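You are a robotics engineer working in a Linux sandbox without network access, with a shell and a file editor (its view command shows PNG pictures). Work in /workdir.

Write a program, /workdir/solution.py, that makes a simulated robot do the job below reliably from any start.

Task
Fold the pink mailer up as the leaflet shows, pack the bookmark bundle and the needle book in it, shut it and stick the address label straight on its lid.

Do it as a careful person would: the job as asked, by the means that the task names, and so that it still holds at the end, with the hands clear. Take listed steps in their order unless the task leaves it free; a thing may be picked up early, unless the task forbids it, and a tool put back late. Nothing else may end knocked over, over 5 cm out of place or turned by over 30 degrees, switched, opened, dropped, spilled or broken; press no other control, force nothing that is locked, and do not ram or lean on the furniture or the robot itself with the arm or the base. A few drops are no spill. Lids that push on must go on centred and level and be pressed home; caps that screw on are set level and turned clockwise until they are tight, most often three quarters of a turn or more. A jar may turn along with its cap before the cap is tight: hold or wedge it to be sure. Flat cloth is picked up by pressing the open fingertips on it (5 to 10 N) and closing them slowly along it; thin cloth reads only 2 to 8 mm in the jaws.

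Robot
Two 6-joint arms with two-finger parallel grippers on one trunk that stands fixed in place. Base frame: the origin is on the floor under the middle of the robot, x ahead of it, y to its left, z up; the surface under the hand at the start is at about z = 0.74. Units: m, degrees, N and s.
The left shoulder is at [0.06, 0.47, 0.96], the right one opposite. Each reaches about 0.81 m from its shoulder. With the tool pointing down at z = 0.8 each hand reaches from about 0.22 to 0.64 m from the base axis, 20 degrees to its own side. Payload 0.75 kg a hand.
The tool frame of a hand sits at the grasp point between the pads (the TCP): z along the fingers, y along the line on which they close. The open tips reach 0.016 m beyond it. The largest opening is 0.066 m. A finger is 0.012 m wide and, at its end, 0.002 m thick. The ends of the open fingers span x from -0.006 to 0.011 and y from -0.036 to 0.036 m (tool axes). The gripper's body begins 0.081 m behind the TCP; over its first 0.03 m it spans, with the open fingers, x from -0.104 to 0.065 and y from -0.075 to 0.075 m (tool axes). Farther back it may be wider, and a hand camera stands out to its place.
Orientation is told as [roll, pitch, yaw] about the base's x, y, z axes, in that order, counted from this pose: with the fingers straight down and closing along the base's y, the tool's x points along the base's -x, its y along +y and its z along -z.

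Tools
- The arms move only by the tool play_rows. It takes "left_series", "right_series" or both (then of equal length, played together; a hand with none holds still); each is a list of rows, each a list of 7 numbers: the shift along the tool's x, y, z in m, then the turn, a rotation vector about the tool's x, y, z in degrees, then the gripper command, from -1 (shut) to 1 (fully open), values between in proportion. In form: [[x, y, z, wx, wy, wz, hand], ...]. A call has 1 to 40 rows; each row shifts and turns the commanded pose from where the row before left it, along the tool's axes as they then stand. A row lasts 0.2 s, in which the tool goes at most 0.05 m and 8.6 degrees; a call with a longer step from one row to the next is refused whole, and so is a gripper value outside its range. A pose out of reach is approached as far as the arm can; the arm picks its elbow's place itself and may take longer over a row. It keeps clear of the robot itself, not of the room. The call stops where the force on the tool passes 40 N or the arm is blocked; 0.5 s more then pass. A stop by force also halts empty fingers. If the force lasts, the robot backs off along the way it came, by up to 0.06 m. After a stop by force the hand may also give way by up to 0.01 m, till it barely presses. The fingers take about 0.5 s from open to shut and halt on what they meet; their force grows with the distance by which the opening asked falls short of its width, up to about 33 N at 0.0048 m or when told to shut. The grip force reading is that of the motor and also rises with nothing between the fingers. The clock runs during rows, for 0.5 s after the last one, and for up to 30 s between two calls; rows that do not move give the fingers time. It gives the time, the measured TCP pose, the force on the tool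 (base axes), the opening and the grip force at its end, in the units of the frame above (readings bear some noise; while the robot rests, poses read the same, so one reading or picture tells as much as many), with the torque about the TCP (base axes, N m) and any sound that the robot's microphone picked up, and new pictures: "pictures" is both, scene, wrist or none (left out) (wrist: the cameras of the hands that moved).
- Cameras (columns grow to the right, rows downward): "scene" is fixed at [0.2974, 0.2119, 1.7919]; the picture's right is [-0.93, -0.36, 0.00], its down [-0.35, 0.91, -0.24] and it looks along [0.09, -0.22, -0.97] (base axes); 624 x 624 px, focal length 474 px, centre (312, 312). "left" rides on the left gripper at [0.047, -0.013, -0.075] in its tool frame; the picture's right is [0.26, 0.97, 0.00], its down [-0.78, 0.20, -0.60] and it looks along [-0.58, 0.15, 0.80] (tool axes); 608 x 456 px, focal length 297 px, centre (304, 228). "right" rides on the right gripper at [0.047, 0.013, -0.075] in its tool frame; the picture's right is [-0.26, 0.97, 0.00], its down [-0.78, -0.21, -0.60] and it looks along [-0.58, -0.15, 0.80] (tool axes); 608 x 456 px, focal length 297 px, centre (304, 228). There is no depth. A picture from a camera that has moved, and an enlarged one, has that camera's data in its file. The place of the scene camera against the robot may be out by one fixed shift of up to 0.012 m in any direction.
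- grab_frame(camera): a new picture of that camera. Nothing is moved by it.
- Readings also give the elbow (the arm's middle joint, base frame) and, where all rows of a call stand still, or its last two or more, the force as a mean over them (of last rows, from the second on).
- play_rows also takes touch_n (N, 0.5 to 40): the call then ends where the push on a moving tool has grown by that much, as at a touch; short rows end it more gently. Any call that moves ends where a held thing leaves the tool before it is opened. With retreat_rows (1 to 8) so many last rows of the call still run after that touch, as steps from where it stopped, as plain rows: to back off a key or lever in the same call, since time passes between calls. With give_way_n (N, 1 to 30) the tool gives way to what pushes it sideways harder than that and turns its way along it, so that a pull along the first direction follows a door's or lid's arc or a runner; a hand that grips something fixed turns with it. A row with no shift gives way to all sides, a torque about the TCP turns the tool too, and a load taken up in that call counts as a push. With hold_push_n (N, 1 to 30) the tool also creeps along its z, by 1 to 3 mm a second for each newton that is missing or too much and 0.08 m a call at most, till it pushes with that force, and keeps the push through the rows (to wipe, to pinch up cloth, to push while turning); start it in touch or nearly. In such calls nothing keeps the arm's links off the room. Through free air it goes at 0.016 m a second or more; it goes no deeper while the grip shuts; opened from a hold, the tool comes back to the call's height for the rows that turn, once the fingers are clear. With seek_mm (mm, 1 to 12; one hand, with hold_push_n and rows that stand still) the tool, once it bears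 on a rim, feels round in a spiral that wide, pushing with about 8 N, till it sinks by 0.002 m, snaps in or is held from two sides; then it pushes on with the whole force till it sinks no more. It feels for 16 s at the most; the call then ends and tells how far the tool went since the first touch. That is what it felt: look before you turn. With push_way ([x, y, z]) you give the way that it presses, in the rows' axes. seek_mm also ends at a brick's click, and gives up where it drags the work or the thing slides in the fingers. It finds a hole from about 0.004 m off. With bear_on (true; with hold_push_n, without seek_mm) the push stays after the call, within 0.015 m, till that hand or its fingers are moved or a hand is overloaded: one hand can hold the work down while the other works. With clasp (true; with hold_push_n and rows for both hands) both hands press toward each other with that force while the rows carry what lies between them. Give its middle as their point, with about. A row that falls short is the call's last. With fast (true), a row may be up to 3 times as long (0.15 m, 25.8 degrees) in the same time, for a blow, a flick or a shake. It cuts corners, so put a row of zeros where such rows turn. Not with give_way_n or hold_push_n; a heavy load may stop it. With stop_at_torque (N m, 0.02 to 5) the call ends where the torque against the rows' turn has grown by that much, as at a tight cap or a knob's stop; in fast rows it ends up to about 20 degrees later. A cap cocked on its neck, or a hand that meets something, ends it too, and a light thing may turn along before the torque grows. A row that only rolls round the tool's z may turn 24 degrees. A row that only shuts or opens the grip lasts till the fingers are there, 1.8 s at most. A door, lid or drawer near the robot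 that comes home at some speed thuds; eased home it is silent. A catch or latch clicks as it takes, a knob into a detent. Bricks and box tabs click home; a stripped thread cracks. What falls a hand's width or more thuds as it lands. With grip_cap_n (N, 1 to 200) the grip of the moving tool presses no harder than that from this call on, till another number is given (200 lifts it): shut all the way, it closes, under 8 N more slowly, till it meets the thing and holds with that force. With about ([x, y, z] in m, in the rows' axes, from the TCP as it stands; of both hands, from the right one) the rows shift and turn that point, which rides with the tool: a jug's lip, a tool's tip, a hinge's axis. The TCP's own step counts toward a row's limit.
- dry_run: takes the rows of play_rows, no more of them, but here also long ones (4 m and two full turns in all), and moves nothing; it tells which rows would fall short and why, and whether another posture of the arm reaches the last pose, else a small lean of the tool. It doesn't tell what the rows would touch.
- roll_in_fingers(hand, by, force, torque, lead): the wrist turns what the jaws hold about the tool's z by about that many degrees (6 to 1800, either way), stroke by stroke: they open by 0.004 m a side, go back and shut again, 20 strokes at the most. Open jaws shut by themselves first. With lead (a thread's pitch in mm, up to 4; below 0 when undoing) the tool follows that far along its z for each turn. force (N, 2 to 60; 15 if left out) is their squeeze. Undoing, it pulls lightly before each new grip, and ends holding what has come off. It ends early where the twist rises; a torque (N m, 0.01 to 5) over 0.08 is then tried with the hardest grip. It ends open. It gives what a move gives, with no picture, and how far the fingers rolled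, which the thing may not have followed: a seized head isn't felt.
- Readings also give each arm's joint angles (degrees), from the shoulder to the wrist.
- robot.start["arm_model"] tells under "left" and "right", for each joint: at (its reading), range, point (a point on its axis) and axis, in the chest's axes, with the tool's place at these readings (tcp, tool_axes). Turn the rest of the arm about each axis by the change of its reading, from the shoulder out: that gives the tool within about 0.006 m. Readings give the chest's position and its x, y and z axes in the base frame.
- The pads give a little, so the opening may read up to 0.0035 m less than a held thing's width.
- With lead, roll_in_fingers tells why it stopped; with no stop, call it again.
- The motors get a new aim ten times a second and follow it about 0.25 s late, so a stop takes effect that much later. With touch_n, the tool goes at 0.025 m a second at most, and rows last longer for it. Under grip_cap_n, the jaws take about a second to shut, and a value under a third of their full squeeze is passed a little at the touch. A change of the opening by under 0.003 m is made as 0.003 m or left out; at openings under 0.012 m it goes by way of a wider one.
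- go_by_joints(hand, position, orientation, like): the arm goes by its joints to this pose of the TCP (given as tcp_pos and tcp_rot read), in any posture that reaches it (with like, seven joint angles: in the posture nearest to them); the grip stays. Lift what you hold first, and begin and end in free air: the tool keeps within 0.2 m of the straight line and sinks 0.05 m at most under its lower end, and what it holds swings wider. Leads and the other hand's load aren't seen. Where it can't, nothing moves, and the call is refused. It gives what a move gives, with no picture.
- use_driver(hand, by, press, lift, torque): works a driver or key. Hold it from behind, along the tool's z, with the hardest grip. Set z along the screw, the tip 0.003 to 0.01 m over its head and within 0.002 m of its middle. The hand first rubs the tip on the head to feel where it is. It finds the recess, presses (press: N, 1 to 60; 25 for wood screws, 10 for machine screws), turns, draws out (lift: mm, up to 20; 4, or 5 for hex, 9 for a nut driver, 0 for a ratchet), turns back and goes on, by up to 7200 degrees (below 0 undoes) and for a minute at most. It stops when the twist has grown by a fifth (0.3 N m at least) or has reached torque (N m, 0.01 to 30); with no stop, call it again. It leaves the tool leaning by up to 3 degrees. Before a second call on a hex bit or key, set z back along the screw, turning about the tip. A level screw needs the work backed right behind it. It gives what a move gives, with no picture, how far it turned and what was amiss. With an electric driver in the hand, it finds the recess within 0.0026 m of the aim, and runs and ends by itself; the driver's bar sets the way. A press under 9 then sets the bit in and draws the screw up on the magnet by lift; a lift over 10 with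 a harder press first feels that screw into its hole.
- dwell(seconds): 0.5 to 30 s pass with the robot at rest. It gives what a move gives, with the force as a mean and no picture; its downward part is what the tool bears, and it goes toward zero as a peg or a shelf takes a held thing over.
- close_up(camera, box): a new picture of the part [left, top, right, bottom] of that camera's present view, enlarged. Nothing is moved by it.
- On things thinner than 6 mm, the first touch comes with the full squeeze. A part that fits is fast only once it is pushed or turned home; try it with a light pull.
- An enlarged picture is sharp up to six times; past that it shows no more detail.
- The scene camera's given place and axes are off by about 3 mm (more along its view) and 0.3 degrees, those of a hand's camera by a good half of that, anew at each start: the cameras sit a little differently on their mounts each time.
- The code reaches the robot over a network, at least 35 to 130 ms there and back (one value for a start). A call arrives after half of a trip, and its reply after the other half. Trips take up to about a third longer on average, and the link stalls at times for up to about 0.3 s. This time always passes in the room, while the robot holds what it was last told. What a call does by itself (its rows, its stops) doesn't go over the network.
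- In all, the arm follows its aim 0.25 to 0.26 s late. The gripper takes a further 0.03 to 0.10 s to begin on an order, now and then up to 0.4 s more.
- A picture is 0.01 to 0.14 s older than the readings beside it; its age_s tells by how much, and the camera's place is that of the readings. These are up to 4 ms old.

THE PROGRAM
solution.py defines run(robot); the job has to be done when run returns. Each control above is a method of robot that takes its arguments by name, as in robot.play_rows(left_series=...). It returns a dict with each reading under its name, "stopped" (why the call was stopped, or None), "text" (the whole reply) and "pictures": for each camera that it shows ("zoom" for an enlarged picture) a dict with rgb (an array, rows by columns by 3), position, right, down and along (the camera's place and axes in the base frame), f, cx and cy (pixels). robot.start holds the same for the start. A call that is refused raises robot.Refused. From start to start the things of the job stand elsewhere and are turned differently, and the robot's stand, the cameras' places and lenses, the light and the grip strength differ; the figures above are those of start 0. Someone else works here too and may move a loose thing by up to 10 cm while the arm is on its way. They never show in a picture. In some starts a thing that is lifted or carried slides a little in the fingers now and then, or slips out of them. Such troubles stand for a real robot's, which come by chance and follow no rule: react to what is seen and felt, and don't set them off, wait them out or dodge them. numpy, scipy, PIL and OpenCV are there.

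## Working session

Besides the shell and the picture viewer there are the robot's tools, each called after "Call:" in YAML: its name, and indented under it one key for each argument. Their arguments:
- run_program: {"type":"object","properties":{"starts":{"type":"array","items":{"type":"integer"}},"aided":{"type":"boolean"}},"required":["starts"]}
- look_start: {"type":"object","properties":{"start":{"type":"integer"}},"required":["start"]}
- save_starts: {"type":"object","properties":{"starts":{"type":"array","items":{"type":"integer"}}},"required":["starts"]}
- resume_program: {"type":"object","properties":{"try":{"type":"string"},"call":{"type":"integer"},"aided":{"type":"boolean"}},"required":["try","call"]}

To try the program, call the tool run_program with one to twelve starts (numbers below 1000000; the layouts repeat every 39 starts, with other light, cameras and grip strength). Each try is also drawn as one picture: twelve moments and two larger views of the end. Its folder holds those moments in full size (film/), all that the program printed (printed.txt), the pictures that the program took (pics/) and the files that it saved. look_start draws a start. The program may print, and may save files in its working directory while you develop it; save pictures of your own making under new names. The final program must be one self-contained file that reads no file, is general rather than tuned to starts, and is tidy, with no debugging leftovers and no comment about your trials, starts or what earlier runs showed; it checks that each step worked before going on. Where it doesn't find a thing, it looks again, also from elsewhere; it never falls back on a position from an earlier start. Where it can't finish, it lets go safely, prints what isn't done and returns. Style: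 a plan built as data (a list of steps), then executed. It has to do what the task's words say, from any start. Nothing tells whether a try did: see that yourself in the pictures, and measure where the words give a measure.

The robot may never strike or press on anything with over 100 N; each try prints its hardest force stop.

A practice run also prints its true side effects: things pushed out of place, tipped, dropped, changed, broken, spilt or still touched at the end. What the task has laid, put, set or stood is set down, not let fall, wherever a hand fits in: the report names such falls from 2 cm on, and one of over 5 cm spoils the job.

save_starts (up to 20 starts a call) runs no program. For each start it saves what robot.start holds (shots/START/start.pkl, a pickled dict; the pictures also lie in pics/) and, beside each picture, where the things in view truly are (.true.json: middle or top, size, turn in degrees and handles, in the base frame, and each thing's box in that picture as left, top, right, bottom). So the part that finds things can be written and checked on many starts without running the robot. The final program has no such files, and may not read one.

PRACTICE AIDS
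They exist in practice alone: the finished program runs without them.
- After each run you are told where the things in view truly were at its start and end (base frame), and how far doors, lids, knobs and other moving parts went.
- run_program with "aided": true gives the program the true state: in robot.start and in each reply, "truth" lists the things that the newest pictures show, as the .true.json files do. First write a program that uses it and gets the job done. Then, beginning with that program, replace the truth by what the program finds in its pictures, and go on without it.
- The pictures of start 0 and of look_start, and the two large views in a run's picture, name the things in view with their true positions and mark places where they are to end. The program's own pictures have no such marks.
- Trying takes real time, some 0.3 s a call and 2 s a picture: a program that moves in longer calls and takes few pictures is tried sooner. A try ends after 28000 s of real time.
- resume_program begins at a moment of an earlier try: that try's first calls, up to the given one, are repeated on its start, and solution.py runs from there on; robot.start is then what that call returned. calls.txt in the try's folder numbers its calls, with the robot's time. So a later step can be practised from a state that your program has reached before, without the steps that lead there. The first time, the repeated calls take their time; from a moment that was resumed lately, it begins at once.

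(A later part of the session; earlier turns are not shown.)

```bash
cd /workdir && sed -n 1400,2100p solution.py
```

```text
def calibrate(rig, sightings):
    """Finds how far the joints' readings and the cameras' mounts are off, together with the true place of the blank."""
    doubt = np.r_[np.tile([0.4, 0.4, 0.5, 1, 1, 4, 1.5, 1.5, 1.5, 0.17, 0.17, 0.17], 2), 12, 12, 2]
    seen_at = rig.mailer

    def blank(x):
        return seen_at @ shift(*x[24:26], 0) @ Rz(x[26])

    def misses(x):
        for h, own in zip(HANDS, x[:24].reshape(2, 12)):
            for q, mounted, camera, weight in sightings[h]:
                T = seen_at @ inv(blank(x)) @ fk(h, q + own[:6]) @ mounted @ twist(own[6:])
                yield from (weight @ np.r_[T[:3, 3] - camera[:3, 3], rotvec(T[:3, :3] @ camera[:3, :3].T)])

    best = least_squares(lambda x: np.r_[list(misses(x)), x / doubt], np.zeros(27), x_scale=doubt)
    if best.cost > 150:
        raise Trouble('the views of the blank do not agree')
    for arm, own in zip(rig.arm.values(), best.x[:24].reshape(2, 12)):
        arm.offset = arm.usual_offset = own[:6]
        arm.mount = twist(own[6:])
    rig.mailer = blank(best.x)


def find_blank(rig, views):
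    fit = fit_mailer(
        views,
        search_mailer(views, WORK_AREA, rig.folds, 240, 56),
        rig.folds,
        [20, 20, 10] + [0.01] * (len(NAMED) - 1),
        20
    )
    if fit.explained > 300:
        return fit.mailer


def survey(rig):
    """Finds the blank, calibrates the arms and the cameras by it, and finds the feeder and the tray."""
    scenes = take_views(rig, around(WORK_AREA, 300), ())
    stand_clear(rig)
    scenes += take_views(rig, around(WORK_AREA, 300), ())
    blank = find_blank(rig, scenes)
    if blank is None:
        blank = find_blank(rig, [peer(rig, 'left', WORK_AREA, 380)])
        park(rig, 'left')
    if blank is None:
        raise Trouble('the blank is not to be seen')
    rig.mailer = blank
    calibrate(rig, sight_blank(rig))
    stand_clear(rig)
    rig.scene_pose = max(
        (fit_camera(view, rig.mailer, rig.folds, (8, 0.4), 25) for view in scenes), key=worth
    ).cameras[0]
    tray = find(rig, 'tray', 'left', shift(400, 360, TABLE + 13), 200)
    rig.things['tray'] = up(tray, -3), np.array([85, 115, 11])
    find_label(rig)
    rig.far_end = max(575, at(rig.mailer, card_points(rig.folds))[:, 0].max() + 10)


def is_surveyed(rig):
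    """The calibration holds only if the blank has stayed where it was."""
    before = rig.mailer
    look(rig, slack=0.5)
    return len(rig.things) == 2 and apart(before, rig.mailer)[0] < 4


def find_label(rig):
    label = find(rig, 'feeder', 'right', shift(400, -330, FEEDER_TOP) @ Rz(-90), 220, 70)
    rig.things['feeder'] = label @ shift(0, 36, -37), np.array([60, 71, 38])
    return label


def find_item(rig, name):
    """The pose of a thing's top, which is a little lower if it is not in the tray."""
    top = find(rig, name, 'left', shift(400, 300, TRAY_FLOOR + ITEMS[name].size[2]), 280)
    in_tray = box_room(rig.things['tray'], top[None, :3, 3]) < 5
    return top if in_tray else up(top, TABLE - TRAY_FLOOR)


def look_again(rig, h, name, T, enough=0.35):
    """Where a thing is now that the hand is about to take."""
    now, seen = search_thing([view_from(rig, h)], name, T, 32, 20)
    length, angle = apart(T, now)
    if seen < enough or length > 25 or angle > 15:
        raise Trouble(f'the {name} has moved')
    return now


# ----------------------------------------------------------------------------------------------------------------------
# Holding and moving the mailer
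# ----------------------------------------------------------------------------------------------------------------------


# Hand poses are written for the right hand in the mailer's frame; sg = -1 mirrors them for the left one.
def posed(frame, sg, point, along, closing, camera, offset=0):
    mirror = np.array([sg, 1, 1])
    return frame @ hand(mirror * point, mirror * along, mirror * closing, mirror * camera, offset)


def stand(M, sg, point, tilt, azimuth, roll):
    """Shut fingers on a point, leaning toward azimuth (0: their own side, 90: the lid)."""
    along = lean(tilt, azimuth)
    top = -lean(90 - tilt, azimuth + 180)
    camera = cosd(roll) * top + sind(roll) * np.array([-sind(azimuth), cosd(azimuth), 0])
    T = posed(M, sg, np.array(point, float), along, np.cross(along, camera), camera)
    return up(T, np.abs(T[2, :2]) @ [5.8, 2.2])


def wall_grip(M, sg):
    """Fingers astride the side wall that is nearest, from above."""
    return posed(M, sg, np.array([87.4, -6, 20]), lean(28, -90) - 0.07 * EX, EX, EY)


def approach(rig, h, poses, width, *angles, then=()):
    """Takes a hand to the first of the poses that it is to go through, and looks at the mailer once more."""
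    let_go(rig, h)
    start = poses[0].pose if isinstance(poses[0], To) else poses[0]
    travel(rig, h, start, ease(rig, h, poses)[1], width, then)
    rig.settle(h)
    look(rig, *angles)


def pinch(rig, h, thickness, what, *way, slack=2.5, **how):
    """Shuts the fingers and checks that they hold something this thick."""
    arm = rig.arm[h]
    arm.held_width = thickness
    rig.move(h, *way, Grip(0, 5), **how)
    if abs(arm.opening - thickness) > slack:
        raise Trouble(f'the fingers missed the {what}')


def unpinch(rig, h, width, *then, **how):
    rig.arm[h].held_width = 0
    rig.move(h, Push(0), Grip(width), *then, grip_cap_n=200, **how)


def hold_floor(rig, h, spot, force=25, onward=()):
    """One hand pins the mailer to the table."""
    arm = rig.arm[h]
    if arm.holds == spot:
        return
    T = stand(rig.mailer, SIDE[h], *spot)
    approach(rig, h, [up(T, 40), T, *onward], 0, then=[up(T, 12)])
    T = stand(rig.mailer, SIDE[h], *spot)
    rig.move(h, up(T, 6), T, Push(force), speed=20)
    arm.holds = spot
    if arm.lag()[2] < -5:
        raise Trouble(f'the {h} hand did not get down on the mailer')


def hold_wall(rig, h):
    """One hand takes the mailer by a side wall."""
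    arm = rig.arm[h]
    if arm.holds == 'wall':
        return
    park(rig, OTHER[h])
    T = wall_grip(rig.mailer, SIDE[h])
    approach(rig, h, [back(T, 62), T], 30)
    T = wall_grip(rig.mailer, SIDE[h])
    rig.move(h, back(T, 45), T)
    arm.holds = 'wall'
    pinch(rig, h, 9.6, 'side wall')


def let_go(rig, h):
    arm = rig.arm[h]
    holds, arm.holds = arm.holds, None
    if holds == 'wall':
        unpinch(rig, h, 28, back(arm.goal(), 62))
    elif holds:
        rig.move(h, Push(0), back(arm.goal(), 25), speed=100)


PARKED = {h: stand(on_table(300, 0, -90), SIDE[h], (400, 0, 170), 5, 30, 90) for h in HANDS}


def is_parked(rig, h):
    return apart(PARKED[h], rig.arm[h].goal())[0] < 15


def park(rig, h):
    let_go(rig, h)
    if not is_parked(rig, h):
        travel(rig, h, PARKED[h], 1, then=[] if rig.arm[h].carries else [Grip(66, 1)])


def drag(rig, hands, goal):
    """Slides the mailer over the mat with these hands, which pull against the friction of their own push."""
    start = rig.mailer
    length, angle = apart(start, goal)
    shares = np.linspace(0, 1, int(max(length / 10, angle / 3)) + 4)[1:]
    states = {h: [] for h in hands}
    for h in hands:
        arm = rig.arm[h]
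        grip = inv(start) @ arm.goal()
        q = arm.q_wanted
        way = ((goal - start) @ grip)[:3, 3]
        pull = -0.45 * arm.force[2] * way / (np.linalg.norm(way) + 3)
        for t in shares:
            q = arm.solve(between(start, goal, t) @ grip, q)
            states[h].append((q, arm.width, arm.force + pull))
    rig.mailer = goal
    rig.play(states, wait=2)


def best_spot(rig, h, spots, folds, goal=None):
    """A spot for shut fingers that keeps the hand clear of the card with these folds, and that it can take to goal."""
    card = at(rig.mailer, card_points(folds))
    raised = cKDTree(np.vstack([card[card[:, 2] > TABLE + 12], [0, 0, 0]]))

    def rate(spot):
        T = stand(rig.mailer, SIDE[h], *spot)
        end = T if goal is None else stand(goal, SIDE[h], *spot)
        return min(ease(rig, h, [up(T, 40), T, end], width=0)[0], ease(rig, h, [T], raised, width=0)[0])

    _, spot = first_good(spots, rate)
    return spot


SLIDE_SPOTS = [
    ((x, y, 3), tilt, azimuth, roll)
    for x, y in ((170, 0), (120, 0), (110, 75), (105, 160))
    for tilt in (15, 30, 42)
    for azimuth in (0, 45, -45, 80)
    for roll in (0, 90, -90, 180)
]


def slide(rig, goal):
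    """Both hands press on the flat sides of the blank and slide it to goal."""
    for h in HANDS:
        park(rig, h)
    for h in HANDS:
        spot = best_spot(rig, h, SLIDE_SPOTS, rig.folds, goal)
        hold_floor(rig, h, spot, 14, [stand(goal, SIDE[h], *spot)])
    drag(rig, HANDS, goal)
    for h in HANDS:
        let_go(rig, h)


def make_room(rig, work, holder=None):
    """Moves the mailer, if need be, to where there is room for the work: by the holder's wall, if that stands."""
    look(rig)
    for _ in range(2):
        _, goal = place_for(rig, work + ([(holder, [wall_grip(np.eye(4), SIDE[holder])])] if holder else []))
        if goal is rig.mailer:
            return
        if holder:
            hold_wall(rig, holder)
            rig.move(holder, Push(1))
            drag(rig, [holder], goal)
            rig.move(holder, Push(22))
        else:
            slide(rig, goal)
        look(rig, slack=4)
        length, angle = apart(goal, rig.mailer)
        if length < 8 and angle < 3:
            return


def pin(rig, h, spot, work, force):
    """Makes room for the work and has this hand pin the mailer's base."""
    if rig.arm[h].holds != spot:
        make_room(rig, [*work, (h, [stand(np.eye(4), SIDE[h], *spot)])])
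        park(rig, OTHER[h])
        hold_floor(rig, h, spot, force)
        look(rig)


SIDE_SPOT = (42, -4, 3), 32, -5, -140
FAR_SPOT = (-10, -4, 3), 18, -18, -118


def steady(rig, h, *works, spot=SIDE_SPOT):
    """Makes room for these runs of poses of one hand, and has the other one hold the mailer."""
    holder = OTHER[h]
    work = [(h, poses) for poses in works]
    if rig.folds[LETTER[holder] + 'outer'] < 80:
        return pin(rig, holder, spot, work + [(holder, [stand(np.eye(4), SIDE[holder], *SIDE_SPOT)])], 31)
    make_room(rig, work, holder)
    hold_wall(rig, holder)
    if rig.arm[holder].force[2] > -20:
        rig.move(holder, Push(22))
        look(rig)


def withdraw(rig):
    """After a mishap, takes the hands out of the mailer: first the working one, then the one that holds it."""
    for h in sorted(HANDS, key=lambda h: rig.arm[h].holds is not None):
        arm = rig.arm[h]
        try:
            if arm.holds:
                let_go(rig, h)
            elif arm.carries and arm.carries.name in ITEMS:
                put_back(rig, h)
            elif not arm.carries and (arm.is_gripping() or room_test(rig, h)(arm.q, arm.opening) < 15):
                arm.resync()
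                unpinch(rig, h, max(arm.opening, min(arm.opening + 25, 40)), back(arm.goal(), 60))
        except Trouble as trouble:
            print(f'While drawing back: {trouble}.')


# ----------------------------------------------------------------------------------------------------------------------
# Folding
# ----------------------------------------------------------------------------------------------------------------------

Edge = namedtuple('Edge', 'point outward span camera grip angle')
WING_EDGE = Edge((129.1, 168), EX, 56, EY, 6, 24)
EAR_EDGE = Edge((134.6, -77), EX, 53, EY, 6, 28)
SIDE_EDGE = Edge((213.3, -22), EX, 58, -EY, 11, 29)


def pry_pose(M, sg, edge, angle, width, side=0):
    """The inner fingertip stands beside a crease; the hand is turned about it by angle and leans sideways by side."""
    out = edge.outward
    along = (sind(angle) * out - cosd(angle) * EZ) * cosd(side) + sind(side) * edge.camera
    T = posed(
        M, sg, np.array([*edge.point, 2.6]) - edge.span * out, along, cosd(angle) * out + sind(angle) * EZ, edge.camera,
        -width / 2
    )
    return T @ shift(-5.8 * np.sign(side), 0, 0)


def pry_poses(M, sg, edge, side=0):
    down = pry_pose(M, sg, edge, -2, edge.span + 8, side)
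    return [up(down, 40), down, pry_pose(M, sg, edge, edge.angle, edge.span, side)]


def pry(rig, h, name, edge):
    """Starts a flat flap: one fingertip stands beside its crease, the other takes its cut edge and lifts it."""
    arm = rig.arm[h]
    width = min(66, edge.span + 9)
    side = first_good((0, 15, 25, 35), lambda side: ease(rig, h, pry_poses(rig.mailer, SIDE[h], edge, side))[0])[1]

    def place(angle, width):
        return pry_pose(rig.mailer, SIDE[h], edge, angle, width, side)

    for roll in (-2, -2.7, -1.3):
        approach(rig, h, pry_poses(rig.mailer, SIDE[h], edge, side), width, name, then=[up(place(roll, width), 14)])
        if rig.folds[name] >= 6:
            return
        rig.move(h, up(place(roll, width), 6), place(roll, width), Push(2.5 * edge.grip + 4), speed=20)
        arm.held_width = edge.span
        rig.move(h, To(place(roll, edge.span + 1), 0), Grip(0, 8), grip_cap_n=edge.grip)
        span = arm.opening
        if abs(span - edge.span) < 7:
            arm.q_wanted = arm.solve(place(roll, span))
            rig.folds[name] = edge.angle
            rig.move(h, place(20, span), To(place(edge.angle, span), None, np.maximum(arm.force, -23)), turn=15, wait=2)
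            rig.folds[name] = 4
        arm.held_width = 0
        rig.move(h, Push(1.5 * edge.grip))
        rig.move(h, To(arm.goal(), 66, 0.8 * arm.force), Push(0), up(arm.goal(), 30), grip_cap_n=200)
        look(rig, name, slack=3)
        if rig.folds[name] >= 6:
            return
    raise Trouble(f'the {name} does not come up')


Key = namedtuple('Key', 'angle x radius depth slope swing width')


def wall_pose(M, sg, wall, key):
    """The pad behind a long wall: its tip at x, radius from the crease and depth into the card."""
    out = EY if wall == 'back' else -EY
    along = -cosd(key.slope) * (cosd(key.swing) * EX + sind(key.swing) * out) - sind(key.slope) * EZ
    return posed(
        M @ folded(wall, {wall: key.angle}),
        sg,
        key.x * EX + (51.5 + key.radius) * out + key.depth * EZ,
        along,
        EZ,
        out - 0.3 * EX,
        -key.width / 2
    )


def wall_keys(*rows):
    return [Key(*row) for row in rows]


def key_at(keys, angle):
    return Key(angle, *[np.interp(angle, [key.angle for key in keys], column) for column in list(zip(*keys))[1:]])


UNDER_WING = wall_keys((0, 135, 116, 3, 42, -12, 66), (0, 118, 116, 4.5, 42, -12, 66))
UNDER_EAR = wall_keys((0, 150, 26, 5, 42, -15, 66), (1, 124, 26, 4, 42, -15, 66), (0, 105, 42, 5, 44, -15, 66))
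OVERFOLD = {
    'back': wall_keys(
        (2, 68, 110, 4, 36, -10, 66), (15, 68, 100, -3, 26, -4, 66), (30, 72, 82, 0, 12, 8, 66),
        (45, 72, 66, 0, 4, 20, 50), (60, 72, 53, 0, 0, 28, 20), (74, 72, 50, 0, 0, 25, 20), (88, 72, 50, 0, -2, 25, 20),
        (103, 72, 50, 0, -8, 25, 24), (119, 72, 50, 0, -16, 25, 28), (130, 72, 50, 0, -24, 20, 28),
        (141, 72, 50, 0, -34, 15, 28), (150, 72, 50, 0, -44, 10, 28), (157, 72, 50, 0, -49, 5, 28),
        (158, 72, 50, 0, -49, 5, 28)
    ),
    'front': wall_keys(
        (45, 58, 52, 0, 10, 22, 50), (63, 52, 52, 0, 1, 30, 28), (77, 48, 52, 0, -4, 30, 28),
        (91, 48, 52, 0, -8, 30, 28), (105, 48, 52, 0, -15, 30, 29), (118, 48, 52, 0, -21, 30, 30),
        (131, 48, 52, 0, -27, 30, 31), (141, 48, 52, 0, -33, 30, 31), (146, 48, 52, 0, -37, 30, 31),
        (146.1, 48, 52, 0, -37, 30, 31)
    )
}
LIFT_BACK = OVERFOLD['back'][:6]
LIFT_SPOTS = [
    ((10, y, 3), tilt, azimuth, roll)
    for y in (-5, 12)
    for tilt in (35, 48, 18)
    for azimuth in (-55, -30, -5, 15)
    for roll in (0, -30, 30, -70)
]
EAR_SPOT = (30, 0, 3), 20, -25, -120
OVERFOLD_SPOT = {'back': ((0, -18, 3), 38, -75, -90), 'front': ((72, 21, 3), 45, 0, 100)}


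def crease_moment(wall, angle):
    """What it takes to bend a long wall this far for the first time, in N mm."""
    return 14 * min(angle, 0.45 * angle + 4.4) + np.interp(
        angle, [122, 138, 158], [0, 200, 500] if wall == 'back' else [0, 0, 300]
    )


def push_wall(rig, h, wall, keys, rest=None, inward=0, across=0):
    """Pushes a long wall through these keys with the force that its crease needs, adding to it where the hand lags."""
    arm = rig.arm[h]
    extra = 0
    for key in keys:
        R = (rig.mailer @ folded(wall, {wall: key.angle}))[:3, :3]
        rig.folds[wall] = key.angle
        need = (crease_moment(wall, key.angle) if rest is None else 14 * (key.angle - rest)) / key.radius
        force = R @ [
            -SIDE[h] * across * need * sind(key.angle) ** 2, -inward if wall == 'back' else inward, need + extra + 1e-3
        ]
        rig.move(h, To(wall_pose(rig.mailer, SIDE[h], wall, key), key.width, force), speed=40, turn=15)
        extra = np.clip(extra + 0.8 * arm.lacking(R[:, 2]), -3, 7)


def way_behind(keys, angle, ear=0):
    """The keys that bring a finger from the side behind a long wall and its ear, which stand at these angles."""
    key = key_at(keys, angle - 2)._replace(width=50)
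    high = key._replace(depth=min(0, 47 * sind(ear)) - 8, slope=key.slope + 6, swing=max(key.swing, 32))
    return [high._replace(x=150), high._replace(x=115), key._replace(depth=-5)]


def reach_behind(rig, h, wall, keys):
    """Brings a finger behind a wall that stands partly raised; returns the keys that are still to go."""

    def way():
        return way_behind(keys, rig.folds[wall], rig.folds[LETTER[h] + wall + ' ear'])

    approach(rig, h, [wall_pose(rig.mailer, SIDE[h], wall, key) for key in way() + keys[-3:]], 50, wall)
    rig.move(h, *[wall_pose(rig.mailer, SIDE[h], wall, key) for key in way()])
    return [key for key in keys if key.angle > rig.folds[wall] + 2]


def leave_wall(rig, h, wall, keys, angles, rest, ear):
    """Lets a long wall spring back through these angles, and takes the hand away from it."""
    push_wall(
        rig,
        h,
        wall,
        [key._replace(width=max(key.width, 38)) for key in (key_at(keys, angle) for angle in angles)],
        rest
    )
    rig.folds.update({wall: rest - 3, 'L ' + wall + ' ear': ear, 'R ' + wall + ' ear': ear})
    look(rig, slack=3)
    way = way_behind(keys, rest - 3, ear)
    way[-1] = way[-1]._replace(depth=way[0].depth)
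    rig.move(h, *[To(wall_pose(rig.mailer, SIDE[h], wall, key), 46, (0, 0, 0)) for key in way[::-1]])


def overfold(rig, h, wall):
    """Bends a long wall far past upright and keeps it there a while, so that it springs back to upright."""
    keys = reach_behind(rig, h, wall, OVERFOLD[wall])
    how = dict(inward=3.5, across=0.6 * (wall == 'front'))
    if wall == 'back':
        push_wall(rig, h, wall, keys, **how)
        rig.folds['lid'] = -30
    else:
        for low, high, ears in ((0, 120, 20), (120, 135, 0), (135, 144, -15), (144, 180, -30)):
            push_wall(rig, h, wall, [key for key in keys if low < key.angle <= high], **how)
            rig.folds.update({ear: min(ears, rig.folds[ear]) for ear in ('L front ear', 'R front ear')})
            look(rig, slack=3)
    rig.call('dwell', seconds=30)
    leave_wall(rig, h, wall, OVERFOLD[wall], (125, 91), 88, -22)


def ear_pinch(M, sg, wall_angle, ear_angle, swing, width=THICK):
    """The pads lie on the faces of a front ear, close to its crease."""
    ear = 'LR'[sg > 0] + ' front ear'
    frame = M @ folded(ear, {'front': wall_angle, ear: ear_angle})
    return posed(frame, sg, np.array([102, -93.5, 0]), -cosd(swing) * EX + sind(swing) * EY, EZ, -EY, -width / 2)


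LIFT_FRONT = [(0, 47, -15), (10, 46, -12), (25, 42, -3), (45, 30, 12), (70, 18, 24), (92, 12, 28)]


def lift_poses(M, h):
    return [wall_pose(M, SIDE[h], 'back', key) for key in UNDER_WING + LIFT_BACK + way_behind(LIFT_BACK, 33)[:1]]


def lift_work(h):
    M = np.eye(4)
    return [
        (h, pry_poses(M, SIDE[h], WING_EDGE, 22)), (h, lift_poses(M, h)),
        (OTHER[h], [stand(M, -SIDE[h], *LIFT_SPOTS[0])])
    ]


def raise_back(rig):
    """Starts the back wall by way of a lid wing."""
    look(rig, 'back', 'lid')
    h = handier(rig, lift_work)
    holder = OTHER[h]
    wing = LETTER[h] + 'wing'
    make_room(rig, lift_work(h))
    park(rig, holder)
    spot = best_spot(rig, holder, LIFT_SPOTS, {'back': 72})
    if rig.folds['back'] < 8:
        pry(rig, h, wing, WING_EDGE)
        poses = lift_poses(rig.mailer, h)
        travel(rig, h, up(poses[0], 60), ease(rig, h, poses)[1])
        hold_floor(rig, holder, spot, 20)
        look(rig)
        rig.move(h, up(lift_poses(rig.mailer, h)[0], 6), free=True)
        rig.settle(h)
        keys = UNDER_WING + LIFT_BACK
    else:
        hold_floor(rig, holder, spot, 20)
        keys = reach_behind(rig, h, 'back', LIFT_BACK)
    push_wall(rig, h, 'back', keys)
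    rig.folds[wing] = 10
    leave_wall(rig, h, 'back', LIFT_BACK, (56, 40), 36, 0)


def back_work(h):
    M = np.eye(4)
    sg = SIDE[h]
    keys = OVERFOLD['back']
    keys = way_behind(keys, 33) + keys[3:6] + keys[7:-1:2] + way_behind(keys, 85, -22)[::-2]
    return [
        (h, [wall_pose(M, sg, 'back', key) for key in keys]),
        (OTHER[h], [stand(M, -sg, *OVERFOLD_SPOT['back'])]),
        *front_work()
    ]


def front_work():
    M = np.eye(4)
    work = [
        ('left', pry_poses(M, -1, EAR_EDGE)),
        ('left', [wall_pose(M, -1, 'front', UNDER_EAR[0])] + [ear_pinch(M, -1, *key) for key in LIFT_FRONT]),
        (
            'left',
            [wall_pose(M, -1, 'front', key) for key in way_behind(OVERFOLD['front'], 43)[:1] + OVERFOLD['front'][:-1:3]]
        )
    ]
    return work + [('right', [stand(M, 1, *spot)]) for spot in (EAR_SPOT, OVERFOLD_SPOT['front'])]


def stand_back(rig):
    look(rig, 'back', 'lid')
    h = handier(rig, back_work)
    pin(rig, OTHER[h], OVERFOLD_SPOT['back'], back_work(h), 27)
    overfold(rig, h, 'back')


def raise_front(rig):
    """Starts the front wall by its left ear."""
    h = 'left'
    ear = 'L front ear'
    make_room(rig, front_work())
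    park(rig, 'right')
    look(rig, 'front')
    if rig.folds['front'] < 7:
        pry(rig, h, ear, EAR_EDGE)
    keys = [key._replace(angle=max(key.angle, rig.folds['front'] - 3)) for key in UNDER_EAR]
    lift = [key for key in LIFT_FRONT if key[0] > keys[0].angle + 3]
    start = keys[0].angle, *LIFT_FRONT[0][1:]
    poses = (
        [wall_pose(rig.mailer, -1, 'front', key) for key in keys] + [ear_pinch(rig.mailer, -1, *key) for key in lift]
    )
    travel(rig, h, shift(0, 30, 60) @ poses[0], ease(rig, h, poses)[1], 66)
    hold_floor(rig, 'right', EAR_SPOT)
    look(rig)
    rig.move(h, up(wall_pose(rig.mailer, -1, 'front', keys[0]), 4), free=True)
    rig.settle(h)
    rig.folds[ear] = 47
    rig.move(
        h,
        *[wall_pose(rig.mailer, -1, 'front', key) for key in keys],
        ear_pinch(rig.mailer, -1, *start, 66),
        To(ear_pinch(rig.mailer, -1, *start, 4), 4),
        speed=40
    )
    pinch(rig, h, THICK, 'front ear')
    for key in lift:
        rig.folds.update({'front': key[0], ear: key[1]})
        normal = (rig.mailer @ folded('front', rig.folds))[:3, 2]
        rig.move(
            h,
            To(ear_pinch(rig.mailer, -1, *key), None, normal * crease_moment('front', key[0]) / 42),
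            speed=40,
            turn=15
        )
    rig.folds.update({'front': 45, ear: 20})
    T = ear_pinch(rig.mailer, -1, 45, 22, 16)
    rig.move(h, To(T, None, (0, 0, 0)))
    unpinch(rig, h, 26, back(T, 55))


def stand_front(rig):
    hold_floor(rig, 'right', OVERFOLD_SPOT['front'], 26)
    overfold(rig, 'left', 'front')


def wall_is_raised(rig, wall):
    look(rig, wall, 'lid', slack=3)
    return rig.folds[wall] >= (24 if wall == 'back' else 33)


def wall_stands(rig, wall):
    look(rig, wall, 'lid', slack=3)
    return rig.folds[wall] >= 79


# The fingers pass astride a long wall: x of the tips, how far the inner pad is before the card, the opening,
# and the pushes along the wall and away from it that the ear's crease needs.
EAR_WAY = [
    (155, -32, 14, 0, 0), (116, -32, 14, 0, 0), (120, 6, 26, 0, 2.5), (110, 26, 34, 3, 3), (92, 32, 38, 5, 1.5),
    (76, 31, 37, 5.5, 0), (72, 34, 30, 6, 0), (65, 28, 24, 5.5, 0), (61, 17, 13, 4, 0.5)
]
EAR_WAY_OUT = [
    (72, 40, 36, 0, 0), (80, 46, 43, 0, 0), (92, 50, 50, 0, 0), (110, 46, 50, 0, 0), (150, 40, 50, 0, 0),
    (155, -25, 24, 0, 0)
]


def ear_way(M, sg, wall, angle, keys):
    """The hand sinks a little as it goes in, to pass under the lid's wing."""
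    R = (M @ folded(wall, {wall: angle}))[:3, :3]

    def key(x, gap, width):
        sunk = np.interp(x, [68, 92], [3.5, 0])
        return Key(angle, x, 28 - sunk, gap - width, 0, 32 - sunk, width)

    return [
        To(wall_pose(M, sg, wall, key(x, gap, width)), width, R @ [-sg * along, 0, away])
        for x, gap, width, along, away in keys
    ]


def behind_ear(angle):
    return [(x, min(-24, 47 * sind(angle) - 14), *rest) for x, _, *rest in EAR_WAY[:2]]


def fold_ear(rig, h, wall):
    """Sweeps an ear in with the inner finger and squeezes it toward its wall, so that it springs back to square.

    The outer finger meanwhile rights a wall that has sagged, since its ear would stand too high for the side.
    """
    ear = LETTER[h] + wall + ' ear'
    look(rig, 'front', 'back', ear)
    steady(rig, h, *side_work(rig, h, 'ears'), spot=FAR_SPOT)

    def way(keys):
        return ear_way(rig.mailer, SIDE[h], wall, rig.folds[wall], keys)

    approach(rig, h, way(behind_ear(rig.folds[ear]) + EAR_WAY[2:]), 14, wall, ear)
    for keys, angle, speed in ((behind_ear(rig.folds[ear]) + EAR_WAY[2:6], 100, 50), (EAR_WAY[6:8], 135, 30)):
        rig.folds[ear] = angle
        rig.move(h, *way(keys), speed=speed)
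    rig.folds.update({ear: 160, wall: np.interp(rig.folds[wall], [80, 88], [98, 88])})
    rig.move(h, *way(EAR_WAY[8:]), speed=15)
    rig.call('dwell', seconds=6)
    held_back = np.linalg.norm(rig.arm[h].lag()) > 20
    rig.folds.update({ear: 30 if held_back else 94, wall: 88})
    rig.move(h, *way(EAR_WAY_OUT), speed=40)


def ear_is_in(rig, h, wall):
    ear = LETTER[h] + wall + ' ear'
    look(rig, ear, wall, otherwise={ear: 30})
    return rig.folds[ear] > 80 and rig.folds[wall] > 82.5


def side_pose(M, sg, x, z, slope, camera, offset):
    """The fingers point in across a side of the blank and down by slope; the tip of one pad is at x, z."""
    return posed(
        M, sg, np.array([x, -3 * (camera[1] < 0), z]), -cosd(slope) * EX - sind(slope) * EZ,
        sind(slope) * EX - cosd(slope) * EZ, camera, offset
    )


def hook_way(M, sg, keys):
    return [side_pose(M, sg, x, z, slope, EY, 33) for x, z, slope in keys]


def roll_way(M, sg, keys):
    return [To(side_pose(M, sg, x, z, slope, -EY, -width / 2), width) for x, z, slope, width in keys]
```

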